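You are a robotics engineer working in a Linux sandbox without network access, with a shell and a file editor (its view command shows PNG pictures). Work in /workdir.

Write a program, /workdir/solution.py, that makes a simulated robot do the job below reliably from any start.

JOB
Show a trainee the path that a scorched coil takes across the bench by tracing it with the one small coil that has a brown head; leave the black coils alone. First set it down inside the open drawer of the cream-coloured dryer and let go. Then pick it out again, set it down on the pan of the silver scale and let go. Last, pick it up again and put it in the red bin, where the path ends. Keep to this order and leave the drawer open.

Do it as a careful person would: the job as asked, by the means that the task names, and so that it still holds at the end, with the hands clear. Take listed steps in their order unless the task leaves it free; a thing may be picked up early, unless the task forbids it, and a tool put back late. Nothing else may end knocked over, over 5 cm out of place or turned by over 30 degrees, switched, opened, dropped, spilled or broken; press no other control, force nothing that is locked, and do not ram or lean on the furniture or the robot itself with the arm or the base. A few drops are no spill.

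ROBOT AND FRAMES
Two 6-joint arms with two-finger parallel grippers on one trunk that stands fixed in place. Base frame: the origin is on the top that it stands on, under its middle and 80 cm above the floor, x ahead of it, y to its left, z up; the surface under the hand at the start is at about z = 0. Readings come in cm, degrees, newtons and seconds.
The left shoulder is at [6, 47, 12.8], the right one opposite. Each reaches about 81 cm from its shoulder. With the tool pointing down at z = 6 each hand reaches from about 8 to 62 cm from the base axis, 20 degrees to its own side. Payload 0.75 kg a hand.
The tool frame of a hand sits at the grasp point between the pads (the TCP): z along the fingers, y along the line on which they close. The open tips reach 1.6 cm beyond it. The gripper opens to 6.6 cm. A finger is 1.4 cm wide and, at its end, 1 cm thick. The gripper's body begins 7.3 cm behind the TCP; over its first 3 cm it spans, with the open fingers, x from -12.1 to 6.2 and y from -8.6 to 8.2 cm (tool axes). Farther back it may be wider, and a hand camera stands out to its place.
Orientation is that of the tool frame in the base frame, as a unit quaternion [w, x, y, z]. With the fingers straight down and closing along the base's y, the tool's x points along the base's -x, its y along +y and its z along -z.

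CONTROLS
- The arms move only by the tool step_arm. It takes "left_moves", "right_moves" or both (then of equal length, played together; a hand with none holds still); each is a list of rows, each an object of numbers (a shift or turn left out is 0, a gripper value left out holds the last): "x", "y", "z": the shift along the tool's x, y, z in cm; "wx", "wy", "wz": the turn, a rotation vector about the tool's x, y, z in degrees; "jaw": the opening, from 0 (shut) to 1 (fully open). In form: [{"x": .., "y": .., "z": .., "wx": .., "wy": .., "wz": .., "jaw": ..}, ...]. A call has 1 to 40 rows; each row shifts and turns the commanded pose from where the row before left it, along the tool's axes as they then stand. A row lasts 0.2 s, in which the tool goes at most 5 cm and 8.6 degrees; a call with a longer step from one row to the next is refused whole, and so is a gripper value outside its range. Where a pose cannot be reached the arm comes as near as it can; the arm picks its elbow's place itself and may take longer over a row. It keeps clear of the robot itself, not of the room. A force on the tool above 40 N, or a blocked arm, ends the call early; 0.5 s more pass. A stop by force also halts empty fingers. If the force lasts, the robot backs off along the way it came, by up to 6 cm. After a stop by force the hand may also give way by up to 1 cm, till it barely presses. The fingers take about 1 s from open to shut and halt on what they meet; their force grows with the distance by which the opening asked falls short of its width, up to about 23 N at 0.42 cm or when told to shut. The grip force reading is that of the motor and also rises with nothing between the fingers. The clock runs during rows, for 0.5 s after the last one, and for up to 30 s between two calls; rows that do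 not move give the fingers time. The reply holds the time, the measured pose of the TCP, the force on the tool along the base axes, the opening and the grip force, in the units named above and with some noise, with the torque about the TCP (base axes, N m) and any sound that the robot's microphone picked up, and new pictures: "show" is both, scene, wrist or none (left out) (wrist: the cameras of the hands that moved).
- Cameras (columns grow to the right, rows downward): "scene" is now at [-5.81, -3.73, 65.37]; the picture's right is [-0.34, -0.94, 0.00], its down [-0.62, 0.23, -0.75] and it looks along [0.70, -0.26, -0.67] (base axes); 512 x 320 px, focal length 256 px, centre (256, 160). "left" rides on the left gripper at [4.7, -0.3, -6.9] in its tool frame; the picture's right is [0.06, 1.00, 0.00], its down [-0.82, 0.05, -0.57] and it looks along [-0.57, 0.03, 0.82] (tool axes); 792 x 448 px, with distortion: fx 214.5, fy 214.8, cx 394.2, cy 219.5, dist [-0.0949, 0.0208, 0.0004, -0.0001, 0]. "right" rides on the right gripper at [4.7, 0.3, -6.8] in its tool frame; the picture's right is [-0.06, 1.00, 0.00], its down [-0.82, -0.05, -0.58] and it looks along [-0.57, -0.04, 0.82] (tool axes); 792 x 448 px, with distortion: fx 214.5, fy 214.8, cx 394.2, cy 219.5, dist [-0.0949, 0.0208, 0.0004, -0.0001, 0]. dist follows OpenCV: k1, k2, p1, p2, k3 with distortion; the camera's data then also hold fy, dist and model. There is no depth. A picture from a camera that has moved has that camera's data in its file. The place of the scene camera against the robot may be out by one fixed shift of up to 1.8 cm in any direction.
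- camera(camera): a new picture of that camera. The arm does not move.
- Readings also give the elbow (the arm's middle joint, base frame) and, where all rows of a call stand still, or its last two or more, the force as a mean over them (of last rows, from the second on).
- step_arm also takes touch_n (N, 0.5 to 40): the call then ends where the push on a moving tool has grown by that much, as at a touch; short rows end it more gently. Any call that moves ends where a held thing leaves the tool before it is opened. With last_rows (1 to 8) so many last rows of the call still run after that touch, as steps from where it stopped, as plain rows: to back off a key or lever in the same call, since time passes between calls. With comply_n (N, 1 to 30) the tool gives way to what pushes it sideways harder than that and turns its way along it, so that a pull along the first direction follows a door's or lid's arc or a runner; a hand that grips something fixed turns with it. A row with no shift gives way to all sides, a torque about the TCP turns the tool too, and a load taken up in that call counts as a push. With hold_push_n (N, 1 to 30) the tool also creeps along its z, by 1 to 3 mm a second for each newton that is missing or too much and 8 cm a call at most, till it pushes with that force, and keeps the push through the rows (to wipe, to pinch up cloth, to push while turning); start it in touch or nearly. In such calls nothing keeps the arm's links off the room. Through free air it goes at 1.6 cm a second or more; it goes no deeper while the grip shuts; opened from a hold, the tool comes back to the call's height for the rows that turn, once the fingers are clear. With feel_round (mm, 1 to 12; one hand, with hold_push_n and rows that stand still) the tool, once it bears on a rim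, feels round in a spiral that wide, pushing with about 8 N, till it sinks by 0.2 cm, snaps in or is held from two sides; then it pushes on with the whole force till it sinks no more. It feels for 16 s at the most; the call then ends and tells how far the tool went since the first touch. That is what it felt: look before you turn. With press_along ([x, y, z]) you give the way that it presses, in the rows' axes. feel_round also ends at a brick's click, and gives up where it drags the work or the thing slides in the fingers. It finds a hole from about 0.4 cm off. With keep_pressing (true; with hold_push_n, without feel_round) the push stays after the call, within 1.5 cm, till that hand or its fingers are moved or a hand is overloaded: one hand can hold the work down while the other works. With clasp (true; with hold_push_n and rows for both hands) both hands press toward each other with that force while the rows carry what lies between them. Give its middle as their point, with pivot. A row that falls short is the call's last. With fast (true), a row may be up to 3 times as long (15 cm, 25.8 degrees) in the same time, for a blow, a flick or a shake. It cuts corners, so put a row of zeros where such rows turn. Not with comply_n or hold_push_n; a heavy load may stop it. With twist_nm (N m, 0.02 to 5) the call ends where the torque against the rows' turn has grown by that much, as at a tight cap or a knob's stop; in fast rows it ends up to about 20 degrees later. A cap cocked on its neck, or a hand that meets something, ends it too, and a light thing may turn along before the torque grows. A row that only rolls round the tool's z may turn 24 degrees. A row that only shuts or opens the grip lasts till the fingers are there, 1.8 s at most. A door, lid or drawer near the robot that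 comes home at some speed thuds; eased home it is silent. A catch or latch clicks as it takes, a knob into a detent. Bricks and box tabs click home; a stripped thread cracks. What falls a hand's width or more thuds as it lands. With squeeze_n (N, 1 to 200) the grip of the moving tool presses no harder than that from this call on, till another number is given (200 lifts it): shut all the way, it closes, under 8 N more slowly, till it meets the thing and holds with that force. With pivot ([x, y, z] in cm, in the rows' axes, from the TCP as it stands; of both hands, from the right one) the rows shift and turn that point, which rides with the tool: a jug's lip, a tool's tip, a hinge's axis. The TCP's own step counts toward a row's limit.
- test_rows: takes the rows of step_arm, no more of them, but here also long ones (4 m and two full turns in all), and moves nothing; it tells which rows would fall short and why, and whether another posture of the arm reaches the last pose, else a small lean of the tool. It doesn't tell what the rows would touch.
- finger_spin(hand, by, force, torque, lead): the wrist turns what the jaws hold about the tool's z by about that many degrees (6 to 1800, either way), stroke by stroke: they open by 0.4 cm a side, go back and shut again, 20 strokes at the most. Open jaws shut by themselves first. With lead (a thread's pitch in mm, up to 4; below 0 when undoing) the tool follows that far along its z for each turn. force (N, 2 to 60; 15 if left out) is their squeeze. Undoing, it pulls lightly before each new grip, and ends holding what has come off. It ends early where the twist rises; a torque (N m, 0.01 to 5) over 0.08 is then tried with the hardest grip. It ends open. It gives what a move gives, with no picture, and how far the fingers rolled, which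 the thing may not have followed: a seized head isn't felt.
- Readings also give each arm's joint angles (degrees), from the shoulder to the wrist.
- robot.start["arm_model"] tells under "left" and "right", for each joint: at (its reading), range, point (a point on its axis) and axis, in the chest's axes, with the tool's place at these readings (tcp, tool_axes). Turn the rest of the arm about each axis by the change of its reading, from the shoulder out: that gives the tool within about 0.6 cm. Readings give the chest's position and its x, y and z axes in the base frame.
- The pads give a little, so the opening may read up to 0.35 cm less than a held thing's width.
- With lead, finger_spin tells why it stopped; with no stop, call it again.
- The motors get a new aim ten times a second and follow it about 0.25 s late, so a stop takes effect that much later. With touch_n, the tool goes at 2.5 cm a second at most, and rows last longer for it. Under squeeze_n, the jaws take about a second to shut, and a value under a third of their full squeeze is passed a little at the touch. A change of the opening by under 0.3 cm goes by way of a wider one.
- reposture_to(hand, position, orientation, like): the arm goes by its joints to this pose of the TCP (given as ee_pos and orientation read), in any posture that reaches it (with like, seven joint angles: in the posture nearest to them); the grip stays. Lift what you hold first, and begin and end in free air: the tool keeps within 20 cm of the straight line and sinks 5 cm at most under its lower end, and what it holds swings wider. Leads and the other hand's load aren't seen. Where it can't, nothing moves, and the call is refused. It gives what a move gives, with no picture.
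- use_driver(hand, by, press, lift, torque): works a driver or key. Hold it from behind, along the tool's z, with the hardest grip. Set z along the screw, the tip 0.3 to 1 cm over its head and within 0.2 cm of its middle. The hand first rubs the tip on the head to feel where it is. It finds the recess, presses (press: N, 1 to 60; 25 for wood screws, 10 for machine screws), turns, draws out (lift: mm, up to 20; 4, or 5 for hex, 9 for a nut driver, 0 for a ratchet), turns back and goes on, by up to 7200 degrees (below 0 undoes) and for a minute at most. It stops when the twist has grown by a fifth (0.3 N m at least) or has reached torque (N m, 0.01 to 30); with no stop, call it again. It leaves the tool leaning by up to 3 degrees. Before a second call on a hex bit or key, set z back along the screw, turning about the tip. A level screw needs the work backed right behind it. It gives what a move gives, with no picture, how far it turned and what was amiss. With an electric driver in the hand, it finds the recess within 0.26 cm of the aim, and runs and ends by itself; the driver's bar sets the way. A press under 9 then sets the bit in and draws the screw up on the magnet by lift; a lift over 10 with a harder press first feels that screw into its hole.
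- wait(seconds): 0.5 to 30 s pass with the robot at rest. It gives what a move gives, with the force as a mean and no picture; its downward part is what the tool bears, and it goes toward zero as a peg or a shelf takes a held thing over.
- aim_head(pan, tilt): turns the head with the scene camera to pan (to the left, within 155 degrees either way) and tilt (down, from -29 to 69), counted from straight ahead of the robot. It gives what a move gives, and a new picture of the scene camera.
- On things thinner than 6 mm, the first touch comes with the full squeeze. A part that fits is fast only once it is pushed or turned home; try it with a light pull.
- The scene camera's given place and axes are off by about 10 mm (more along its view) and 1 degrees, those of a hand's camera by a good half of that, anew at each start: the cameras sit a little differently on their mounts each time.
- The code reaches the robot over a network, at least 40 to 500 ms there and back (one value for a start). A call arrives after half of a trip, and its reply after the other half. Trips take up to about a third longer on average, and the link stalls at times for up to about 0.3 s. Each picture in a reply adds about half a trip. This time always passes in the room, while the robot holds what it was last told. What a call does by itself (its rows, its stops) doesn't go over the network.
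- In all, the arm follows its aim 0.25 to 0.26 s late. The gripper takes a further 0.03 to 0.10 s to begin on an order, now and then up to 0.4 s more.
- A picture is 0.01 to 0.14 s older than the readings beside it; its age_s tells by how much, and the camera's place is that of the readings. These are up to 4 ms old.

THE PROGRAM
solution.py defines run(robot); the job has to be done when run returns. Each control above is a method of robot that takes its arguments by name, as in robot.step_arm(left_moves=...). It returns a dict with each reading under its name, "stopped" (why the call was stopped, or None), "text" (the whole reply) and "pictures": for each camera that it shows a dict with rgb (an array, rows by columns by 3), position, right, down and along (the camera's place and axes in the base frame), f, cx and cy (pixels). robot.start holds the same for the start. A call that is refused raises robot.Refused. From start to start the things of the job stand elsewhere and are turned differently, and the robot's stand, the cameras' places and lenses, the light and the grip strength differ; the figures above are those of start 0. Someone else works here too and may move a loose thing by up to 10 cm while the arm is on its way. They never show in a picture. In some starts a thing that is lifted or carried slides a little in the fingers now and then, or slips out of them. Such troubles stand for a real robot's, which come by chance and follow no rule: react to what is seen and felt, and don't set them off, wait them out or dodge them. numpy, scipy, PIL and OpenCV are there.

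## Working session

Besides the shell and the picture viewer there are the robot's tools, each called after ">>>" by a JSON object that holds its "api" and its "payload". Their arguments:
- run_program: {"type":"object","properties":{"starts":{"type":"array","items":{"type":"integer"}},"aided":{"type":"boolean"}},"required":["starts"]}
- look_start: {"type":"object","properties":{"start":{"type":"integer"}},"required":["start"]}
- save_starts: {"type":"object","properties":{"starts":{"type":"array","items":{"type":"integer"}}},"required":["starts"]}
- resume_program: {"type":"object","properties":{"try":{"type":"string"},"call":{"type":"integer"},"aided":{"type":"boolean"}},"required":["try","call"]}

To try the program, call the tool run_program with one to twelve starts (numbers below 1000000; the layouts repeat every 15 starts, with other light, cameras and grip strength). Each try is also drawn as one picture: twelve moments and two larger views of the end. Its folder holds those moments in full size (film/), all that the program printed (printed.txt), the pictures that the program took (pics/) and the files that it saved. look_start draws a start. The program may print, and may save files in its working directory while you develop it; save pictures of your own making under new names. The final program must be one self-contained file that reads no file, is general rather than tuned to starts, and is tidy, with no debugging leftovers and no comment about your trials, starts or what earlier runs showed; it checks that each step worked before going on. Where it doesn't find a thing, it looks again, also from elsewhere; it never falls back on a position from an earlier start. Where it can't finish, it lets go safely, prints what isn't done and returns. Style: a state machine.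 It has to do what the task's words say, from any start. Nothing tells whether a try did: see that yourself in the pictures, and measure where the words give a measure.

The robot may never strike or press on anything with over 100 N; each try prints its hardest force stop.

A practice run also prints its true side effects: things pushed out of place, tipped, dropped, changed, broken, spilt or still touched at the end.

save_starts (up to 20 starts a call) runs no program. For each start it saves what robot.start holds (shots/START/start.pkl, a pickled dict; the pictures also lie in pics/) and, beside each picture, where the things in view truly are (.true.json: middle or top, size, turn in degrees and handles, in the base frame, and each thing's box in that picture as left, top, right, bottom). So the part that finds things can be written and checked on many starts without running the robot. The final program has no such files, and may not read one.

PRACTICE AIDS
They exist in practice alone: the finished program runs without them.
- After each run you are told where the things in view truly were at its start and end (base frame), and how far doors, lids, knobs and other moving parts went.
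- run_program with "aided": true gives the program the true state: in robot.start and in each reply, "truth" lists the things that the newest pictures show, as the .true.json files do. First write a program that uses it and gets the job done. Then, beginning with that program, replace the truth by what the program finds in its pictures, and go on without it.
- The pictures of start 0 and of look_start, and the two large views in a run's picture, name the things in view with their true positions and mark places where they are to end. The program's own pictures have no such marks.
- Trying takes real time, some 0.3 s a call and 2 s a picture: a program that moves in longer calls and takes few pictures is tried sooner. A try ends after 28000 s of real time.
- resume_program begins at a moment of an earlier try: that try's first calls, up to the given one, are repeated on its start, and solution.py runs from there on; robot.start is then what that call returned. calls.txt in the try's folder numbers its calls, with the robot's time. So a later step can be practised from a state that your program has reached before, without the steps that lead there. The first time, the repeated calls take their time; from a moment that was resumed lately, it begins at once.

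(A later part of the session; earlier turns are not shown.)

```bash
cd /workdir && cat dev/p1_core.py dev/p2_things.py
```

```text
"""Trace the path of the brown-headed coil: dryer drawer, scale, red bin.

Lengths are in cm and angles in degrees, in the robot's base frame unless stated.
Things are found by fitting their known outlines to the edges in the pictures.
"""
from collections import Counter
from contextlib import suppress
from copy import copy
from dataclasses import dataclass, replace
from itertools import product

import cv2
import numpy as np
from scipy.spatial.transform import Rotation

X, Y, Z = np.eye(3)
FLAT = X + Y
RANDOM = np.random.default_rng(0)


# ---------------------------------------------------------------- geometry

def rotation(vector):
    """Matrices of rotation vectors, for any leading shape."""
    vector = np.asarray(vector, float)
    matrices = Rotation.from_rotvec(vector.reshape(-1, 3), degrees=True).as_matrix()
    return matrices.reshape(vector.shape + (3,))


def turn(axis, angle):
    return rotation(np.multiply.outer(np.array(angle, float), axis))


def rotation_vector(matrix):
    return Rotation.from_matrix(matrix).as_rotvec(degrees=True)


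def heading(vector):
    return np.degrees(np.arctan2(vector[..., 1], vector[..., 0]))


def wrap(angle):
    return (angle + 180) % 360 - 180


def length(vector):
    return np.linalg.norm(vector, axis=-1)


def unit(vector):
    return vector / (length(vector)[..., None] + 1e-9)


def dot(a, b):
    return (a * b).sum(-1)


def angle_between(a, b):
    return np.degrees(np.arctan2(length(np.cross(a, b)), dot(a, b)))


def swing(a, b):
    """The shortest rotation vector that takes direction a to direction b."""
    return unit(np.cross(a, b)) * angle_between(a, b)[..., None]


def grid(*ranges):
    return np.stack(np.meshgrid(*ranges, indexing="ij"), -1).reshape(-1, len(ranges))


@dataclass(frozen=True)
class Pose:
    """A frame, or a stack of frames; the columns of axes are its x, y and z."""
    origin: np.ndarray
    axes: np.ndarray

    def __matmul__(self, other):
        origin = self.origin + (self.axes @ other.origin[..., None])[..., 0]
        return Pose(origin, self.axes @ other.axes)

    def __getitem__(self, index):
        return Pose(self.origin[index], self.axes[index])

    def inverse(self):
        axes = self.axes.swapaxes(-1, -2)
        return Pose(-(axes @ self.origin[..., None])[..., 0], axes)

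    def place(self, points):
        """Points of this frame in the outer frame."""
        points = np.asarray(points, float)
        origin = self.origin if points.ndim == 1 else self.origin[..., None, :]
        return points @ self.axes.swapaxes(-1, -2) + origin

    def local(self, points):
        return self.inverse().place(points)

    def moved(self, shift):
        return Pose(self.origin + shift, self.axes)

    def nudged(self, steps):
        """Shifted by steps[:3] and turned about its origin by steps[3:]."""
        return Pose(self.origin + steps[..., :3], rotation(steps[..., 3:]) @ self.axes)


ORIGIN = Pose(np.zeros(3), np.eye(3))


def level_pose(x, y, yaw):
    return Pose(np.stack([x, y, np.zeros_like(x)], -1), turn(Z, yaw))


def levelled(pose):
    return Pose(pose.origin * FLAT, turn(Z, heading(pose.axes[:, 0])))


def directions(count):
    """Unit vectors spread evenly over the sphere."""
    steps = np.arange(count) + 0.5
    return turn(Z, 137.508 * steps) @ turn(Y, np.degrees(np.arccos(1 - 2 * steps / count))) @ Z


def climb(score, start, spread, rounds, count=160):
    """Maximise score by an evolution strategy; spread is a square root of its covariance."""
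    mean = np.asarray(start, float)
    for _ in range(rounds):
        trials = mean + RANDOM.standard_normal((count, len(mean))) @ spread.T
        trials[0] = mean
        best = trials[np.argsort(score(trials))[-count // 8:]]
        covariance = 0.75 * (best - mean).T @ (best - mean) / len(best) + 0.25 * spread @ spread.T
        spread = np.linalg.cholesky(covariance + 1e-10 * np.eye(len(mean)))
        mean = best.mean(0)
    return mean, spread


# ---------------------------------------------------------------- outlines
# An outline is an array with one row for each short piece of edge: its middle, its
# run, the normals of the two faces that meet there, the colour channel in which it
# shows, how surely the inside is higher (up to 1) or lower (down to -1) in that channel,
# and a weight. A piece counts where just one of its two faces looks at the camera.

SHADE, BROWN, RED, GREEN = range(4)


def edge(start, end, front, back, channel, contrast, spacing, weight=1.0):
    start, end = np.asarray(start, float), np.asarray(end, float)
    count = max(1, round(length(end - start) / spacing))
    run = (end - start) / count
    return np.array([[*(start + (i + 0.5) * run), *run, *front, *back, channel, contrast, weight]
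                     for i in range(count)])


def mark(corners, height, *look):
    """The rim of a figure on a top face; corners run anticlockwise."""
    corners = [(x, y, height) for x, y in corners]
    return np.vstack([edge(a, b, Z, 0 * Z, *look)
                      for a, b in zip(corners, corners[1:] + corners[:1])])


def prism(corners, low, high, *look):
    """The silhouette of an upright convex prism; corners run anticlockwise."""
    corners = np.array([(x, y, 0.0) for x, y in corners])
    ends = np.roll(corners, -1, 0)
    sides = np.cross(ends - corners, Z)
    pieces = []
    for a, b, side, before in zip(corners, ends, sides, np.roll(sides, 1, 0)):
        pieces += [edge(a + high * Z, b + high * Z, Z, side, *look),
                   edge(a + low * Z, b + low * Z, side, -Z, *look),
                   edge(a + low * Z, a + high * Z, before, side, *look)]
    return np.vstack(pieces)


def rectangle(x0, x1, y0, y1, cut=0.0):
    """Corners of a rectangle, with each of them cut off if cut is given."""
    if not cut:
        return [(x0, y0), (x1, y0), (x1, y1), (x0, y1)]
    return [(x0 + cut, y0), (x1 - cut, y0), (x1, y0 + cut), (x1, y1 - cut),
            (x1 - cut, y1), (x0 + cut, y1), (x0, y1 - cut), (x0, y0 + cut)]


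def oval(x, y, half_x, half_y, count=8):
    angles = np.arange(count) * 2 * np.pi / count
    return list(zip(x + half_x * np.cos(angles), y + half_y * np.sin(angles)))


def set_at(outline, pose):
    vectors = outline[:, :12].reshape(-1, 4, 3) @ pose.axes.T
    vectors[:, 0] += pose.origin
    return np.hstack([vectors.reshape(-1, 12), outline[:, 12:]])


# ---------------------------------------------------------------- pictures

class View:
    """A picture with its camera (x right, y down, z along the view)."""

    def __init__(self, picture):
        self.camera = Pose(np.array(picture["position"], float),
                           np.array([picture["right"], picture["down"], picture["along"]]).T)
        self.pivot, self.sway, self.unseen = self.camera.origin, 1.0, 0.3
        self.focal = np.array([picture["f"], picture.get("fy", picture["f"])], np.float32)
        self.centre = np.array([picture["cx"], picture["cy"]], np.float32) - 0.5
        self.bend = [float(k) for k in picture.get("dist", (0, 0))[:2]]
        self.channels = self.split_colours(picture["rgb"])
        self.slopes = [self.slope(channel) for channel in self.channels]
        self.clear = np.ones(picture["rgb"].shape[:2], np.float32)

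    @staticmethod
    def split_colours(rgb):
        light = np.log(rgb.astype(np.float32) + 6)
        redder, greener = light[..., 0] - light[..., 1], light[..., 1] - light[..., 2]
        grey = (rgb.mean(-1) > 60) & (np.abs(redder) < 0.3) & (np.abs(greener) < 0.3)
        redder -= np.median(redder[grey])
        greener -= np.median(greener[grey])
        brown = np.clip(np.minimum(redder, 2.2 * greener), 0, 0.5)
        brown *= np.clip((1.0 - redder) / 0.2, 0, 1)
        red = np.clip(redder - np.maximum(greener, 0) - 0.15, 0, 0.6)
        green = np.clip(np.minimum(greener - redder, 0.1 - 2 * redder), -0.15, 0.7)
        return [np.log(rgb.max(-1).astype(np.float32) + 12), brown, red, green]

    @staticmethod
    def slope(channel):
        soft = cv2.GaussianBlur(channel, (0, 0), 0.6)
        return np.dstack([cv2.Scharr(soft, -1, 1, 0), cv2.Scharr(soft, -1, 0, 1)]) / 32

    def pixel(self, seen):
        """Pixels of points given in the camera's frame."""
        flat = np.clip(seen[..., :2] / np.maximum(seen[..., 2:], 0.1), -4, 4)
        square = flat[..., :1] ** 2 + flat[..., 1:] ** 2
        return flat * (1 + square * (self.bend[0] + square * self.bend[1])) * self.focal + self.centre

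    def project(self, points):
        return self.pixel(self.camera.local(points))

    def ray(self, pixels):
        """Directions through pixels, scaled to unit depth."""
        bent = flat = (np.asarray(pixels, float) - self.centre) / self.focal
        for _ in range(12):
            square = (flat ** 2).sum(-1, keepdims=True)
            flat = bent / (1 + square * (self.bend[0] + square * self.bend[1]))
        return np.concatenate([flat, np.ones_like(flat[..., :1])], -1) @ self.camera.axes.T

    def at_height(self, pixel, height):
        ray = self.ray(pixel)
        return self.camera.origin + np.multiply.outer(height - self.camera.origin[2], ray / min(ray[2], -1e-3))

    def cover(self, points):
        """Mark what lies behind a convex body, given by its corners, as hidden."""
        cv2.fillConvexPoly(self.clear, cv2.convexHull(np.int32(self.project(points))), 0)

    def match(self, outline, poses, slack=0.0, unseen=None):
        """How well the picture's edges follow the outline at each of a stack of poses.

        The result runs up to 1. Edges may lie slack pixels off; parts that are hidden
        or outside the picture count as unseen.
        """
        unseen = self.unseen if unseen is None else unseen
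        seen = self.camera.inverse() @ poses
        eye = seen.inverse().origin
        middle, run, front, back = outline[:, :12].reshape(-1, 4, 3).swapaxes(0, 1)
        side = ((eye @ front.T > (front * middle).sum(1)).astype(np.float32)
                - (eye @ back.T > (back * middle).sum(1)))
        start = self.pixel(seen.place(middle - run / 2).astype(np.float32))
        end = self.pixel(seen.place(middle + run / 2).astype(np.float32))
        pixels, along = (start + end) / 2, end - start
        size = np.hypot(along[..., 0], along[..., 1]) + 1e-6
        inward = np.dstack([along[..., 1], -along[..., 0]]) * (side / size)[..., None]
        weight = np.minimum(size, 12) * np.abs(side) * outline[:, 14]
        strength = np.full(size.shape, -1.0, np.float32)
        for channel in np.unique(outline[:, 12]).astype(int):
            rows = outline[:, 12] == channel
            normal, contrast = inward[:, rows], outline[rows, 13].astype(np.float32)
            for offset in np.linspace(-slack, slack, 1 + 2 * int(np.ceil(slack / 1.5))):
                slope = sample(self.slopes[channel], pixels[:, rows] + float(offset) * normal)
                across = slope[..., 0] * normal[..., 0] + slope[..., 1] * normal[..., 1]
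                astray = slope[..., 0] * normal[..., 1] - slope[..., 1] * normal[..., 0]
                rise = np.abs(across) + 0.85 * np.minimum(across * contrast, 0)
                value = (rise - 0.7 * np.abs(astray)) / (np.abs(across) + np.abs(astray) + 0.04)
                strength[:, rows] = np.maximum(strength[:, rows], value)
        clear = sample(self.clear, pixels)
        return (weight * (clear * strength + (1 - clear) * unseen)).sum(1) / (weight.sum(1) + 1e-6)

    def support(self, outline, pose):
        """The match of just the visible part of an outline, lowered where that part is small."""
        blind, seeing = (self.match(outline, pose[None], unseen=value)[0] for value in (0, 1))
        return blind / (1.05 - (seeing - blind))


def sample(image, pixels):
    return cv2.remap(image, np.ascontiguousarray(pixels, np.float32), None, cv2.INTER_LINEAR)


def fit(view, outline, pose, doubt, slacks=(3, 1.5, 0), rounds=7, sway=None):
    """Refine a pose in a view; return it and its match.

    doubt is how far it may be off along and about x, y and z; sway is how far the
    camera may be turned about its pivot.
    """
    sway = view.sway if sway is None else sway
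    lever = np.radians(np.cross(np.eye(3), pose.origin - view.pivot))
    play = sway * np.hstack([lever, np.eye(3)])
    scale = np.linalg.cholesky(np.diag(np.square(doubt)) + play.T @ play).T

    def match(steps, slack):
        return view.match(outline, pose.nudged(steps @ scale), slack)

    best, spread = np.zeros(6), np.eye(6)
    for slack in slacks:
        best, spread = climb(lambda steps: match(steps, slack) - 0.004 * (steps ** 2).sum(1),
                             best, spread, rounds if slack else 2 * rounds)
        spread = 1.3 * spread
    return pose.nudged(best @ scale), float(match(best[None], 0)[0])


# ---------------------------------------------------------------- the things

@dataclass(frozen=True, eq=False)
class Kind:
    """A thing's shape in its own frame, which lies on the bench.

    Boxes are (x0, x1, y0, y1, z0, z1). A floor is a box's top on which the coil can
    rest; the first is where it is to be set down. The spot by which the thing is first
    noticed is (point, radius, channel, sign).
    """
    name: str
    boxes: list
    floors: tuple = ()
    outline: np.ndarray = None
    spot: tuple = None


def front_mark(x, corners, *look):
    """The rim of a figure on an upright face that looks along -x."""
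    return set_at(mark(corners, 0, *look), Pose(x * X, np.array([-Y, Z, -X]).T))


def dryer_kind():
    floor, body = (-8.4, 8.4, -10.3, 10.3, 0, 3), (8.4, 31.3, -12.7, 12.7, 0, 14)
    walls = [(-8.4, 8.4, y - 0.3, y + 0.3, 0, 6) for y in (-10.5, 10.5)]
    front, handle = (-9.5, -8.35, -12.4, 12.4, 0, 10.2), (-13.35, -9.5, -4.6, 4.6, 6, 7.3)
    controls = (11, 15, -10, 10.5, 14, 17.2)
    outline = np.vstack([
        mark(rectangle(*body[:4]), 14, SHADE, 0, 2),
        *[prism(oval(13, y, 1.45, 1.45, 6), 14.3, 15.2, SHADE, -1, 2, 1.5) for y in (0, 8.5)],
        mark(oval(13, -8.5, 1.2, 1.2, 6), 15, GREEN, 1, 2, 2),
        front_mark(8.4, rectangle(-5, 5, 10.9, 13.05), SHADE, -1, 2, 1.5),
        edge((8.4, -10.8, 10.05), (8.4, 10.8, 10.05), -X, 0 * X, SHADE, -1, 2),
        mark(rectangle(*front[:4]), 10.2, SHADE, 0, 2, 0.6),
        mark(rectangle(-13.35, -12.45, -4.5, 4.5), 6.75, SHADE, -1, 2, 1.5),
        *[edge((-7, y, 5.45), (8.4, y, 5.45), Z, 0 * Z, SHADE, 0, 2, 0.6) for y in (-10.45, 10.45)],
        edge((-6, -10.3, 3), (8, -10.3, 3), Y, 0 * Y, SHADE, 1, 2),
        edge((8, 10.3, 3), (-6, 10.3, 3), -Y, 0 * Y, SHADE, 1, 2)])
    return Kind("dryer's drawer", [floor, body, *walls, front, handle, controls], (floor, body),
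                outline, ((13, 0, 14.8), 2.4, SHADE, -1))


def scale_kind():
    pan, plate = (-7, 7, -7.3, 7.3, 0, 1.8), (-12.7, 9.1, -8.4, 8.4, 0, 1.8)
    outline = np.vstack([mark(rectangle(*plate[:4], 1.2), 1.8, SHADE, 0, 1.5),
                         mark(rectangle(-11.5, -9.3, -3, 3), 1.8, GREEN, 1, 1.5, 1.5),
                         mark(oval(-10.4, -5.5, 1.05, 1.05, 6), 2, SHADE, -1, 1.5, 3)])
    return Kind("scale", [plate], (pan, plate), outline, ((-10.4, 0, 1.8), 3, GREEN, 1))


def bin_kind(name, channel):
    floor = (-4.6, 4.6, -6.6, 6.6, 0, 0.4)
    walls = [(x - 0.2, x + 0.2, -7, 7, 0, 5) for x in (-4.8, 4.8)]
    walls += [(-5, 5, y - 0.2, y + 0.2, 0, 5) for y in (-6.8, 6.8)]
    outline = prism(rectangle(-5, 5, -7, 7, 0.3), 0, 5, channel, 1, 1.5)
    return Kind(name, [floor, *walls], (floor,), outline, ((0, 0, 2.8), 9, channel, 1))


def press_kind():
    base, tower = (-5.7, 10.7, -7.1, 7.1, 0, 1.8), (-3, 10, -6.5, 4.5, 0, 35.5)
    outline = np.vstack([prism(rectangle(*base[:4]), 0, 1.8, SHADE, -1, 1.5),
                         front_mark(-1.8, rectangle(-1.9, 1.9, 18.8, 21), SHADE, 1, 1.5),
                         prism(oval(0, -4.4, 2, 2), 32.8, 34.2, SHADE, -1, 1.5, 0.4)])
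    return Kind("press", [base, tower], (), outline, ((2.5, 0, 1.8), 9, SHADE, -1))


def robot_kind():
    mast = [(-5, 5, -5, 5, 0, 2.5), (-3.5, 3.5, -3.5, 3.5, 0, 9), (-2.3, 2.3, -2.3, 2.3, 0, 70)]
    bases = [(x0, x1, y - half, y + half, 0, top) for y in (-47, 47) for x0, x1, half, top in
             ((-5, 14.5, 10, 1.5), (-0.5, 12.5, 5, 17), (0.5, 11.5, 7, 17), (-15, 0, 5, 8))]
    return Kind("robot", mast + bases)


STATIONS = (dryer_kind(), scale_kind(), bin_kind("red bin", RED))
OBSTACLES = (bin_kind("green bin", GREEN), press_kind())
ROBOT = robot_kind()
CLEARING = Kind("clear part of the bench", [], ((-6, 6, -6, 6, -1, 0),))

# The coil is a bar with three pins; its head is a flat ring on the last pin.
# Its frame lies in the ring, with x along the bar and z up the pins.
COIL_BAR = (-4.25, 0.35, -0.35, 0.35, -5.33, -4.03)
COIL_MIDDLE = np.array([-1.95, 0, -2.7])
BAR_CORNERS = grid(*np.reshape(COIL_BAR, (3, 2)))
COIL_HULL = np.vstack([BAR_CORNERS, (-3.9, 0, -1.2), *((0, y, z) for y, z in oval(0, 0, 0.9, 1.37, 12))])
COIL_BALLS = np.array([(x, 0, -4.7, 0.7, 2.5) for x in (-3.7, -0.2)])
# The ways in which it rests, by the direction that points down: upright, on either side,
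# on end and upside down. After a fall it may also lean on something in any other way.
COIL_RESTS = unit(np.array([-Z, Y - 0.1 * Z, -Y - 0.1 * Z, X, Z - 0.7 * X]))
REST_COSTS = np.array([0, 1.5, 1.5, 10, 14])
COIL_LEANS = directions(110)


def coil_outlines(close_up):
    """The outlines of the coil's body and of its ring; from close up, pins and creases show."""
    x0, x1, y0, y1, z0, z1 = COIL_BAR
    body = [prism(rectangle(x0, x1, y0, y1), z0, z1, SHADE, -0.4 if close_up else -1, 0.45)]
    if close_up:
        body += [edge((x, 0, -3.6), (x, 0, -2.65), -side * Y, side * Y, SHADE, 0, 0.45, 1.3)
                 for pin in (0, -1.95, -3.9) for side, x in ((-1, pin - 0.12), (1, pin + 0.12))]
        body += [edge((x0, y, z1), (x1, y, z1), y * Y, 0 * Y, SHADE, 0, 0.45, 0.5) for y in (y0, y1)]
    ring = prism(oval(0, 0, 0.95, 1.45, 12), -0.3, 0.3, BROWN, 1, 0.6, 1.5)
    return np.vstack(body), set_at(ring, Pose(np.zeros(3), np.array([Y, Z, X]).T))


COIL_FROM_AFAR, COIL_CLOSE_UP = coil_outlines(False), coil_outlines(True)


@dataclass(frozen=True)
class Grip:
    """Where and along which axis of the coil the fingers close, and how far beyond the TCP."""
    point: tuple
    axis: np.ndarray
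    width: float
    depth: float
    cost: float


GRIPS = (Grip((0, 0, 0.35), X, 0.6, 0.85, 0), Grip((0, 0, 0), Y, 1.8, 1.0, 2.5),
         Grip((-1.95, 0, -4.68), X, 4.6, 1.35, 3), Grip((-3.2, 0, -4.7), Y, 0.7, 1.0, 4))
```

```bash
cd /workdir && cat dev/p3_arm.py dev/p4_find.py
```

```text
# ---------------------------------------------------------------- the arm's shape

SHOULDERS = {"left": np.array([6, 47, 12.8]), "right": np.array([6, -47, 12.8])}
SIDE = "right"
UPPER_ARM, FOREARM, WRIST_TO_TCP, REACH = 30.6, 30.0, 20.0, 76
FULL_OPENING = 6.6
DOWN = np.diag([-1.0, 1.0, -1.0])
SAG = 1.5
SINK_STEP, TOUCH = 0.2, 4.0
BARRED = 100.0
WORK_AREA = (-10, 78, -80, 45)
PARK = np.array([0, 35, 42, 0, 0, -45.0])


def pose_of(stance, side):
    """The tool pose of a stance: bearing and reach from the shoulder, height, spin, lean."""
    bearing, reach, height, spin = np.moveaxis(stance[..., :4], -1, 0)
    facing = turn(Z, bearing)
    origin = SHOULDERS[side] * FLAT + facing[..., 0] * reach[..., None] + Z * height[..., None]
    return Pose(origin, facing @ rotation(stance[..., 4:] @ [X, Y]) @ turn(Z, spin) @ DOWN)


def stance_of(tool, side):
    offset = (tool.origin - SHOULDERS[side]) * FLAT
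    axes = turn(Z, -heading(offset)) @ tool.axes @ DOWN
    lean = swing(Z, axes[..., 2])
    spin = heading((rotation(-lean) @ axes)[..., 0])
    return np.stack([heading(offset), length(offset), tool.origin[..., 2], spin,
                     lean[..., 0], lean[..., 1]], -1)


def posture(tool, side):
    """Wrist, elbow and the room left in the joints (1 is ample, 0 is none)."""
    wrist = tool.place(-WRIST_TO_TCP * Z)
    offset = wrist - SHOULDERS[side]
    span = length(offset)
    across = unit(np.cross(Z, offset))
    cosine = (UPPER_ARM ** 2 + span ** 2 - FOREARM ** 2) / (2 * UPPER_ARM * span)
    lean = angle_between(Z, offset) - np.degrees(np.arccos(np.clip(cosine, -1, 1)))
    elbow = SHOULDERS[side] + UPPER_ARM * rotation(across * lean[..., None])[..., 2]
    forearm, fingers = unit(wrist - elbow), tool.axes[..., 2]
    hinge = np.cross(forearm, fingers)
    bend = np.degrees(np.arctan2(dot(hinge, across), dot(forearm, fingers)))
    roll = angle_between(hinge, tool.axes[..., 1])
    room = [(59.5 - span) / 12, (span - 12) / 5, (79 - lean) / 8,
            (bend - 4) / 16, (123 - bend) / 8, (170 - roll) / 20]
    return wrist, elbow, np.stack(room, -1)


def joint_axes(tool, side):
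    """The axes about which the joints turn the hand, as columns."""
    wrist, elbow, _ = posture(tool, side)
    forearm, fingers = unit(wrist - elbow), tool.axes[..., 2]
    return np.stack([Z + 0 * wrist, unit(np.cross(Z, wrist - SHOULDERS[side])), forearm,
                     unit(np.cross(forearm, fingers)), fingers], -1)


def hand_balls(opening):
    """Balls that cover the hand: centre in the tool frame, radius and the gap wanted."""
    finger = [(0, 0.4, 1.1, 0.5, 0.5), (-0.2, 0.8, -0.4, 1.0, 0.8),
              (-0.5, 1.3, -2.5, 1.6, 1.2), (0, 2.2, -5, 2.5, 1.5)]
    fingers = [(x, sign * (y + opening / 2), *rest) for x, y, *rest in finger for sign in (-1, 1)]
    rail = [(x, y, -9.3, 2.3, 2.5) for x in (-1.6, 1.6) for y in (-6.6, -2.2, 2.2, 6.6)]
    cameras = [(4.7, 0, -7.6, 1.8, 2.5), (-6, 0, -9.8, 2.7, 2.5), (-9.7, -1, -9.6, 2.6, 2.5),
               (-9.7, 1, -9.6, 2.6, 2.5), (-9.4, 0, -13, 3, 2.5)]
    return np.array([*fingers, *rail, *cameras, (0, 0, -14, 4, 2.5)])


# ---------------------------------------------------------------- planning

def box_distance(points, box):
    low, high = np.array(box[0::2], np.float32), np.array(box[1::2], np.float32)
    beyond = np.maximum(low - points, points - high)
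    x, y, z = np.moveaxis(np.maximum(beyond, 0), -1, 0)
    inside = np.maximum(np.maximum(beyond[..., 0], beyond[..., 1]), beyond[..., 2])
    return np.sqrt(x * x + y * y + z * z) + np.minimum(inside, 0)


class Bench:
    """The things found so far, with their poses."""

    def __init__(self):
        self.poses = {ROBOT: ORIGIN}

    def floors(self):
        """Each floor as a box, with the pose of the thing that it belongs to."""
        return [((*WORK_AREA, -1, 0), ORIGIN),
                *((floor, pose) for kind, pose in self.poses.items() for floor in kind.floors)]

    def floors_at(self, point, doubt=2.5):
        """The heights of the floors that could bear the coil at a point that may be off by doubt."""
        gaps = [(floor[5], box_distance(pose.local(point), (*floor[:4], -999, 999)))
                for floor, pose in self.floors()]
        cover = max((height for height, gap in gaps if gap < -doubt), default=0)
        return {height for height, gap in gaps if gap < doubt and height >= cover}

    def floor_under(self, point):
        """The point of the topmost floor at the same place as a point."""
        return point * FLAT + max(self.floors_at(point, 0), default=0) * Z

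    def distance(self, points):
        """From points to the nearest thing that stands on the bench."""
        distances = []
        for kind, pose in self.poses.items():
            local = pose.local(points).astype(np.float32)
            distances += [box_distance(local, box) for box in kind.boxes]
        return np.minimum.reduce(distances)

    def hidden(self, points, eyes):
        """0 where points are in plain view from eyes, above 1 where something is in the way."""
        steps = np.arange(1, 12, 0.5)
        line = points[..., None, :] + unit(eyes - points)[..., None, :] * steps[:, None]
        return np.clip(1 - (self.distance(line) / (0.2 * steps)).min(-1), 0, 2)

    def risk(self, tool, side, balls):
        """For a stack of tool poses: 0 with room to spare, BARRED or more where they fail."""
        wrist, elbow, room = posture(tool, side)
        forearm = np.stack([wrist + share * (elbow - wrist) for share in (0, 0.25, 0.5, 0.75)], -2)
        centres = np.concatenate([tool.place(balls[:, :3]), forearm], -2)
        radius, wanted = np.vstack([balls[:, 3:], [(4, 3)] * 4]).T
        gaps = (np.minimum(self.distance(centres), centres[..., 2] + 0.2) - radius) / wanted
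        gaps = np.concatenate([gaps, room], -1)
        return (np.clip(1 - gaps, 0, 4) ** 2).sum(-1) + BARRED * (gaps.min(-1) < 0)

    def route(self, start, goal, side, balls, loaded):
        """Stances from start to goal that keep clear; a load stays low and over bare bench."""
        a, b = stance_of(start, side), stance_of(goal, side)
        plans = [[a, a, a, b, b, b]]
        for rise, reach, lean, steep in product((0, 3, 6, 10, 16), (0, 22, 30, 38, 46), (1, 0), (1, 0)):
            top = max(a[2], b[2]) + rise
            ups = [np.r_[end[:2], top, end[3:]] for end in (a, b)]
            mids = [np.r_[end[0], reach or end[1], top, end[3], lean * end[4:]] for end in (a, b)]
            plans.append([a, ups[0], *mids, ups[1], b] if steep else [a, a, *mids, b, b])
        plans = np.array(plans)
        shares = (np.arange(16)[:, None] + 0.5) / 16
        tools = pose_of(plans[:, :-1, None] + np.diff(plans, axis=1)[:, :, None] * shares, side)
        corners = pose_of(plans, side)
        ways = strides(corners[:, :-1], corners[:, 1:])
        cost = 0.1 + 3 * self.risk(tools.moved(-SAG * Z), side, balls * [1, 1, 1, 1, 2])
        if loaded:
            over_things = np.clip(1 - self.distance(tools.origin * FLAT + Z) / 4, 0, 1)
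            cost += 0.15 * over_things + 0.012 * tools.origin[..., 2]
        return plans[np.argmin((cost.mean(-1) * ways).sum(-1))]


def strides(a, b):
    """How many rows it takes at least to go from poses a to poses b."""
    cosine = ((a.axes * b.axes).sum((-1, -2)) - 1) / 2
    angle = np.degrees(np.arccos(np.clip(cosine, -1, 1)))
    return np.maximum(length(b.origin - a.origin) / 4.5, angle / 8)


# ---------------------------------------------------------------- moving

class Halted(Exception):
    """A move ended before its last row."""


class Arm:
    """One arm. Its tool pose is the reading, turned by the joint offsets that pictures reveal."""

    def __init__(self, robot, side):
        self.robot, self.side, self.reply = robot, side, robot.start
        self.command = self.reading
        self.offsets, self.doubt = np.zeros(5), 2.8 ** 2 * np.eye(5)
        self.drags = [6.0]        # the friction that shows as a push while the hand sinks freely

    @property
    def reading(self):
        w, x, y, z = self.reply[self.side + "_orientation"]
        return Pose(np.array(self.reply[self.side + "_ee_pos"], float),
                    Rotation.from_quat([x, y, z, w]).as_matrix())

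    @property
    def tool(self):
        return self.tilted(self.reading, self.offsets)

    @property
    def opening(self):
        return self.reply[self.side + "_opening"]

    @property
    def push(self):
        """The upward force on the hand beyond what friction accounts for."""
        return self.reply[self.side + "_contact_force"][2] - np.median(self.drags)

    def tilted(self, pose, offsets):
        return Pose(pose.origin, rotation(joint_axes(pose, self.side) @ offsets) @ pose.axes)

    def calibrate(self, error, noise):
        """Weigh in a turn that the tool's pose was seen to lack; return the turn that it is given."""
        axes = joint_axes(self.reading, self.side)
        doubt = self.doubt + 0.3 ** 2 * np.eye(5)
        scatter = axes @ doubt @ axes.T + np.diag(np.square(noise))
        surprise = error @ np.linalg.solve(scatter, error)
        gain = doubt @ axes.T @ np.linalg.inv(scatter * max(1, surprise / 6))
        self.offsets, self.doubt = self.offsets + gain @ error, doubt - gain @ axes @ doubt
        return rotation(axes @ gain @ error)

    def step(self, rows, **options):
        self.reply = self.robot.step_arm(**{self.side + "_moves": rows}, **options)
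        fell_short = "out of reach" in self.reply["text"] or strides(self.command, self.reading) > 1
        if self.reply["stopped"] or fell_short:
            self.command = self.reading
        if self.reply["stopped"]:
            raise Halted(self.reply["stopped"])

    def rest(self, rows=1, **options):
        self.step([{"z": 0.0}] * rows, **options)

    def grip(self, opening, **options):
        self.step([{"jaw": opening / FULL_OPENING}, {"z": 0.0}], **options)

    def glide(self, goal, pace, pause=0):
        """Command the tool to a stance, easing in and out, and keep still for pause rows."""
        start = stance_of(self.command, self.side)
        shares = np.linspace(0, 1, 100)
        path = pose_of(start + np.outer(shares, goal - start), self.side)
        way = np.r_[0, np.cumsum(strides(path[:-1], path[1:]) + 1e-9)]
        count = int(np.ceil(way[-1] * np.pi / 2 / pace))
        eased = (1 - np.cos(np.linspace(0, np.pi, count + 1))) / 2
        path = pose_of(start + np.outer(np.interp(eased * way[-1], way, shares), goal - start), self.side)
        steps = path[:-1].inverse() @ path[1:]
        rows = [dict(zip(("x", "y", "z", "wx", "wy", "wz"), row))
                for row in np.hstack([steps.origin, rotation_vector(steps.axes)]).tolist()]
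        rows += [{"z": 0.0}] * pause
        for first in range(0, len(rows), 40):
            self.command = path[min(first + 40, count)]
            self.step(rows[first:first + 40])

    def travel(self, stances, pace=1.0):
        """Go through the stances of true tool poses that follow the first."""
        for before, stance in zip(stances, stances[1:]):
            if np.abs(stance - before).max() > 0.01:
                goal = self.tilted(pose_of(stance, self.side), -self.offsets)
                self.glide(stance_of(goal, self.side), pace)

    def nudge(self, shift, spin=(0, 0, 0), pause=0):
        self.glide(stance_of(self.command.nudged(np.r_[shift, spin]), self.side), 0.2, pause)

    def settle(self, goal, tolerance):
        """Steer by the readings to a pose nearby."""
        for _ in range(3):
            shift = goal.origin - self.tool.origin
            spin = rotation_vector(goal.axes @ self.tool.axes.T)
            if length(shift) < tolerance and length(spin) < 5 * tolerance or self.push > 3 * TOUCH:
                break
            self.nudge(shift, spin)

    def sink(self, height):
        """Go down in small steps, at most to a height; True if something bears the hand before that."""
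        stall = 0.0
        while self.reading.origin[2] > height + SINK_STEP / 2 and stall < 5:
            before = self.reading.origin[2]
            self.nudge(-SINK_STEP * Z, pause=3)
            way = before - self.reading.origin[2]
            stall += SINK_STEP - way
            if way > SINK_STEP / 2 and self.push < 3 * TOUCH:
                stall = 0.0
                self.drags.append(self.push + np.median(self.drags))
            elif self.push > TOUCH:
                self.nudge(max(stall, 0) * Z)
                return True
        return False


# ---------------------------------------------------------------- finding things

SEARCH_RADIUS = 15


def spots(view, height, radius, channel, sign, count):
    """The strongest light or dark spots of a radius on a level plane, strongest first."""
    pitch = radius / 6
    xs, ys = np.arange(*WORK_AREA[:2], pitch), np.arange(*WORK_AREA[2:], pitch)
    points = grid(xs, ys, [height]).reshape(len(xs), len(ys), 3)
    pixels = view.project(points)
    level = cv2.GaussianBlur(sign * sample(view.channels[channel], pixels), (0, 0), 2.5)
    rim = [np.roll(level, shift, (0, 1)) for shift in np.int32(np.round(oval(0, 0, 9, 9, 12)))]
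    contrast = (level - np.sort(rim, 0)[-4]) * sample(view.clear, pixels)
    peaks = (level == cv2.dilate(level, np.ones((5, 5)))) & (contrast > 0.01)
    return points[peaks][np.argsort(-contrast[peaks])[:count]]


def best_fits(view, outline, poses, slack, doubt, tries=3):
    """Refine the most promising distinct poses of a stack; return (pose, match), best first."""
    promise = np.concatenate([view.match(outline, poses[i:i + 2000], slack)
                              for i in range(0, len(poses.origin), 2000)])
    fits = []
    for _ in range(tries):
        pose = poses[np.argmax(promise)]
        fits.append(fit(view, outline, pose, doubt, (slack, slack / 2.5, 0)))
        alike = (poses.axes * pose.axes).sum((1, 2)) > 2.8
        promise[alike & (length(poses.origin - pose.origin) < 3)] = -1
    return sorted(fits, key=lambda found: -found[1])


def search(view, kind):
    """Look for a thing anywhere in a view; return its likeliest pose and match."""
    point, radius, *look = kind.spot
    places = spots(view, point[2], radius, *look, count=12)
    if not len(places):
        return None, 0.0
    offsets = np.array([-1, 0, 1]) * radius / 4.5
    which, x, y, yaw = grid(range(len(places)), offsets, offsets, range(0, 360, 6)).T
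    poses = level_pose(x, y, yaw)
    poses = poses.moved(places[which.astype(int)] - poses.axes @ point)
    return best_fits(view, kind.outline, poses, 3, (1, 1, 0.4, 0.1, 0.1, 4))[0]


def search_near(view, kind, pose):
    """Look for a thing that stands at a pose or has been shifted from there."""
    offsets, doubt = np.arange(-12, 12.1, 1.5), (0.7, 0.7, 0.6, 0.1, 0.1, 2.5)
    steps = grid(offsets, offsets, [0], [0], [0], range(-40, 41, 8))
    shifted, _ = best_fits(view, kind.outline, pose.nudged(steps), 7.5, doubt)[0]
    fits = [fit(view, kind.outline, start, doubt, (slack, 3, 1.5, 0), sway=4)
            for start, slack in ((pose, 9), (shifted, 4.5))]
    return max(fits, key=lambda found: found[1] - 0.003 * length(found[0].origin - pose.origin))


def lowest(axes):
    """How far the coil reaches below its ring when turned by axes."""
    return (axes[..., 2, :] @ COIL_HULL.T).min(-1)


def resting(coil, bench):
    """The coil's pose laid on the nearest floor, and exactly in a way of resting if it nearly is."""
    rest = COIL_RESTS[np.argmin(COIL_RESTS @ coil.axes[2])]
    axes = rotation(swing(coil.axes @ rest, -Z)) @ coil.axes if unrest(coil) < 15 else coil.axes
    foot = coil.origin[2] + lowest(coil.axes)
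    floor = min(bench.floors_at(coil.place(COIL_MIDDLE)), key=lambda height: abs(height - foot), default=0)
    return Pose(coil.origin * FLAT + (floor - lowest(axes)) * Z, axes)


def unrest(coil):
    """The angle by which the coil is off the nearest way of resting."""
    return angle_between(COIL_RESTS, -coil.axes[2]).min()


def oddness(coil, bench):
    """A handicap for a pose in which the coil leans, floats or is sunk in a floor."""
    afloat = abs(coil.origin[2] - resting(coil, bench).origin[2])
    return 0.06 * np.clip((unrest(coil) - 8) / 12, 0, 1) + 0.04 * max(afloat - 0.8, 0)


def coil_guesses(view, bench, downs, centre, radius):
    """Poses of the coil on a floor, with one of some directions down and its ring at a brown patch."""
    brown = cv2.GaussianBlur(view.channels[BROWN], (0, 0), 0.7) * view.clear
    axes = rotation(swing(downs, -Z))
    for level, floor in product((0.12, 0.24, 0.36), {floor[5] for floor, _ in bench.floors()}):
        _, _, stats, centres = cv2.connectedComponentsWithStats(np.uint8(brown > level))
        for area, pixel in zip(stats[1:, cv2.CC_STAT_AREA], centres[1:]):
            rings = view.at_height(pixel, floor - lowest(axes))
            size = area * (view.camera.local(rings)[:, 2] / view.focal[0]) ** 2
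            apt = (0.3 < size) & (size < 9) & (length((rings - centre) * FLAT) < radius)
            if area > 2 and apt.any() and floor in bench.floors_at(rings[apt].mean(0), 3.5):
                yield from (Pose(rings[apt], turn(Z, yaw) @ axes[apt]) for yaw in range(0, 360, 10))


def fit_coil(view, bench, parts, guesses, slack, play):
    """Refine the best guesses, tilting them by about play; return (pose, merit) pairs."""
    if not guesses:
        return []
    poses = Pose(np.vstack([g.origin for g in guesses]), np.vstack([g.axes for g in guesses]))
    fits = best_fits(view, np.vstack(parts), poses, slack, (0.4, 0.4, 0.6, play, play, 5), tries=4)
    return [(pose, match - oddness(pose, bench)) for pose, match in fits
            if min(view.match(part, pose[None], unseen=0.1) for part in parts) > 0.25]


def search_coil(views, bench, tumbled):
    """Poses within the arm's reach, likeliest first, at which views from afar seem to show the coil."""
    downs = COIL_RESTS if tumbled else COIL_RESTS[:3]
    fits = [found for view in views for found in fit_coil(
        view, bench, COIL_FROM_AFAR, list(coil_guesses(view, bench, downs, SHOULDERS[SIDE], REACH)), 1.5, 1.5)]
    poses = []
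    for pose, _ in sorted(fits, key=lambda found: -found[1]):
        if all(length(pose.origin - other.origin) > 6 for other in poses):
            poses.append(pose)
    return poses


def search_coil_near(view, bench, tumbled, lead):
    """The likeliest pose of the coil in a close view of the place round a lead, and its merit."""
    fits = [(None, 0.0)]
    for downs, play in [(COIL_RESTS, 2), (COIL_LEANS, 6)] if tumbled else [(COIL_RESTS[:3], 1.5)]:
        guesses = [lead[None], *coil_guesses(view, bench, downs, lead.origin, SEARCH_RADIUS)]
        fits += fit_coil(view, bench, COIL_CLOSE_UP, guesses, 4.5, play)
    return max(fits, key=lambda found: found[1])


def search_held(view, hold):
    """Fit the coil in the tool's frame, allowing for a slide and a swing between the pads."""
    outline, shifts = np.vstack(COIL_CLOSE_UP), np.arange(-0.9, 1, 0.3)
    steps = grid(shifts, [0], shifts, [0], range(-100, 101, 4), [0])
    poses = hold.slid(steps)
    promise = view.match(outline, poses, 3) - 0.03 * length(steps[:, :3]) - 0.0005 * np.abs(steps[:, 4])
    return fit(view, outline, poses[np.argmax(promise)], (0.3, 0.05, 0.4, 1, 3, 1), (3, 1.5, 0))


class Odds:
    """How likely the coil is to lie at each place, if it has left the one where it was expected."""

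    def __init__(self, bench, expected):
        self.bench = bench
        places = grid(np.arange(*WORK_AREA[:2], 2.5), np.arange(*WORK_AREA[2:], 2.5), [0])
        places = places[length((places - SHOULDERS[SIDE]) * FLAT) < REACH]
        self.places = np.array([bench.floor_under(place) + 1.5 * Z for place in places])
        self.odds = (np.exp(-self.away(expected) / 7) + 0.002) * (bench.distance(self.places) > 0)

    def away(self, point):
        return length((self.places - point) * FLAT)

    def next_place(self):
        """The place most worth a look; it counts for less from now on."""
        around = np.array([self.odds[self.away(place) < 8].sum() for place in self.places])
        place = self.places[np.argmax(self.odds * around)]
        self.odds[self.away(place) < 4] *= 0.4
        return place

    def rule_out(self, view, centre):
        """Lower the odds of the places round a centre that a view shows to be empty."""
        shown = sample(view.clear, view.project(self.places[None]))[0] * (self.away(centre) < SEARCH_RADIUS - 3)
        self.odds *= 1 - 0.8 * shown * np.clip(1 - self.bench.hidden(self.places, view.camera.origin), 0, 1)


class HandCamera:
    """The camera on an arm; its place on the hand is measured by the fingers that it sees."""

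    def __init__(self, arm):
        self.arm = arm
        self.mount = arm.reading.inverse() @ View(arm.reply["pictures"][arm.side]).camera
        self.best_match = 0.0
        self.view = self.develop()

    def look(self):
        self.arm.rest(show="wrist")
        self.view = self.develop()

    def develop(self):
        view, opening = View(self.arm.reply["pictures"][self.arm.side]), self.arm.opening
        view.camera = self.mount
        if opening > 3:
            hand, match = fit(view, self.finger_outline(opening), ORIGIN,
                              (0.5, 0.5, 0.7, 0.3, 0.3, 0.5), (9, 4.5, 1.5, 0), 9, sway=0)
            if match > self.best_match:
                self.mount, self.best_match = hand.inverse() @ self.mount, match
        view.camera = self.mount
        self.hide_fingers(view, opening)
        view.camera, view.pivot = self.arm.tool @ self.mount, self.arm.tool.origin
        view.sway = 3.0
        return view

    def view_in_tool_frame(self):
        view = copy(self.view)
        view.camera, view.sway, view.unseen = self.mount, 0.0, 0.1
        return view

    @staticmethod
    def finger_outline(opening):
        corners = np.array([(0.73, 1.9, -1), (0.48, 0.03, 1.6), (-0.48, 0.03, 1.6), (-1.83, 0.4, -2)])
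        corners += opening / 2 * Y
        return np.vstack([edge(a, b, X - Z, 0 * Z, SHADE, -1, 0.25, weight)
                          for finger in (corners, corners[::-1] * [1, -1, 1])
                          for a, b, weight in zip(finger, finger[1:], (1, 3, 1))])

    @staticmethod
    def hide_fingers(view, opening):
        corners = np.array([(-2.6, 0.3, -5), (-1.83, 0.25, -2), (-0.5, -0.1, 1.7), (0.6, -0.1, 1.7),
                            (0.95, 2.6, -2), (2.4, 0.9, -4.3), (2.5, 9, -4.4), (0, 9, -6.5)])
        rim = np.vstack([np.linspace(a, b, 6) for a, b in zip(corners, corners[1:])])
        clear = np.ones(view.clear.shape, np.uint8)
        for sign in (-1, 1):
            pixels = view.project((rim + opening / 2 * Y) * [1, sign, 1])
            skirt = [(pixels[-1, 0], 2000), (pixels[0, 0], 2000)]
            cv2.fillPoly(clear, [np.int32(np.vstack([pixels, skirt]))], 0)
        clear[400:] = 0
        view.clear = cv2.erode(clear, np.ones((5, 5))).astype(np.float32)
```

```bash
cd /workdir && cat dev/p5_plan.py
```

```text
# ---------------------------------------------------------------- choosing poses

HOVER = 6.5
RELEASE_GAP = 2.6
HAND_CAMERA, CLEAR_SIGHT = np.array([4.7, 0, -6.8]), unit(Z - 0.15 * X)


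@dataclass(frozen=True)
class Hold:
    """A way to hold the coil: the grip, the coil's pose in the tool frame, the opening before it."""
    grip: Grip
    coil: Pose
    opening: float

    def balls(self):
        return np.vstack([hand_balls(self.grip.width),
                          np.hstack([self.coil.place(COIL_BALLS[:, :3]), COIL_BALLS[:, 3:]])])

    def pinched(self, coil):
        """This hold on a coil that the pads centre and square as they close on it."""
        axis = coil.axes @ self.grip.axis
        axes = rotation(swing(axis, np.sign(axis[1]) * Y)) @ coil.axes
        point = coil.place(self.grip.point) * (X + Z)
        return replace(self, coil=Pose(point - axes @ self.grip.point, axes))

    def slid(self, steps):
        """The coil's poses after it has shifted and turned about the pinched point."""
        return ORIGIN.moved(self.pinch).nudged(steps) @ self.coil.moved(-self.pinch)

    @property
    def pinch(self):
        return self.coil.place(self.grip.point)

    @property
    def release(self):
        return min(self.grip.width + RELEASE_GAP, FULL_OPENING)


def awkwardness(tools):
    """A mild cost for any tool pose but the one that leans a little away from the shoulder."""
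    stance = stance_of(tools, SIDE)
    return (stance[..., 3] / 100) ** 2 + (length(stance[..., 4:] - [0, -25]) / 40) ** 2


def likeness(tools, others):
    return sum(np.exp(-strides(tools, other) / 3) for other in others)


def margin(station, coil):
    """How far inside the rim of a station's floor the coil lies, given in the station's frame."""
    return -box_distance(coil.place(COIL_HULL), (*station.floors[0][:4], -99, 99)).max(-1)


def choose_placing(bench, station, hold):
    """The best pose for the held coil on a station, in the station's frame, and its cost."""
    floor, shares, tilts = station.floors[0], (-0.25, 0, 0.25), (0, -20, 20, -40, 40)
    rest, tilt, x, y, yaw = grid(range(len(COIL_RESTS)), tilts, shares, shares, range(0, 360, 15)).T
    axes = turn(Z, yaw) @ rotation(swing(COIL_RESTS[rest.astype(int)], -Z)) @ turn(hold.grip.axis, tilt)
    origin = np.stack([x * floor[1], y * floor[3], floor[5] - lowest(axes)], -1)
    coils = Pose(origin - (axes @ COIL_MIDDLE) * FLAT, axes)
    tools = bench.poses[station] @ coils @ hold.coil.inverse()
    cost = REST_COSTS[rest.astype(int)] + np.abs(tilt) / 3 + 3 * np.hypot(x, y) ** 2 + awkwardness(tools)
    cost += 12 * np.clip(1 - margin(station, coils) / 3, 0, 1) ** 2
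    downward = tools.axes[:, 2, 2] < -0.3
    cost = cost[downward] + bench.risk(tools[downward], SIDE, hand_balls(hold.release))
    return coils[downward][np.argmin(cost)], cost.min()


def holds_by_cost(bench, coil, misses):
    """The ways to take the coil from where it rests, as (cost, hold), the easiest first."""
    sign, pitch, roll, skew = grid((1, -1), range(-45, 61, 5), (0, -25, 25), (0, -25, 25)).T
    options = []
    for grip, gap in product(GRIPS, (3.2, 1.8)):
        axis, opening = coil.axes @ grip.axis, min(grip.width + gap, FULL_OPENING)
        axes = turn(Z, heading(axis) - 90 * sign + skew) @ DOWN @ turn(X, roll) @ turn(Y, -pitch)
        askew = angle_between(axes[..., 1], np.outer(sign, axis))
        tools = Pose(coil.place(grip.point) - grip.depth * axes[..., 2], axes)
        cost = np.max([bench.risk(tools.moved(rise * Z), SIDE, hand_balls(opening)) for rise in (0, 2, HOVER)], 0)
        cost += grip.cost + askew / 4 + 1.5 * (gap < 3) + awkwardness(tools) + 4 * likeness(tools, misses)
        eyes = tools.place(HAND_CAMERA) + HOVER * Z
        sight = unit(coil.local(eyes))[:, None] * np.arange(2, 8)[:, None]
        cost += 2 * bench.hidden(coil.origin, eyes) + 5 * (box_distance(sight, COIL_BAR).min(-1) < 1.5)
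        options += [(cost[i], Hold(grip, tools[i].inverse() @ coil, opening)) for i in np.flatnonzero(askew < 36)]
    return sorted(options, key=lambda option: option[0])


def choose_hold(bench, coil, station, misses):
    """The best hold for taking the coil to a station, and the cost of taking it up."""
    best, least = None, np.inf
    for cost, hold in holds_by_cost(bench, coil, misses)[:48]:
        if cost < least:
            total = cost + min(choose_placing(bench, station, hold.pinched(hold.coil))[1], BARRED / 2)
            if total < least:
                best, least = (hold, cost), total
    return best


def choose_vantage(bench, point, distance, axes, balls, misses):
    """A safe tool pose, turned little from axes, in which the hand's camera sees a point, or None.

    The point is to lie about that distance from the camera, in the part of the picture
    that the fingers leave free.
    """
    spin, pitch, away = grid(range(-180, 180, 20), range(-45, 46, 15), (23, 28, 33, 40)).T
    turned = turn(Z, spin) @ axes @ turn(Y, pitch)
    sight = turned @ -CLEAR_SIGHT
    tools = Pose(point + away[:, None] * sight - turned @ HAND_CAMERA, turned)
    cost = (spin / 50) ** 2 + (pitch / 20) ** 2 + np.abs(away - distance) / 8 + 0.5 * awkwardness(tools)
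    cost += 3 * bench.hidden(point, point + sight) + (sight[:, 2] > 0.94) + 8 * likeness(tools, misses)
    cost += bench.risk(tools.moved(-SAG * Z), SIDE, balls)
    return tools[np.argmin(cost)] if cost.min() < BARRED else None
```

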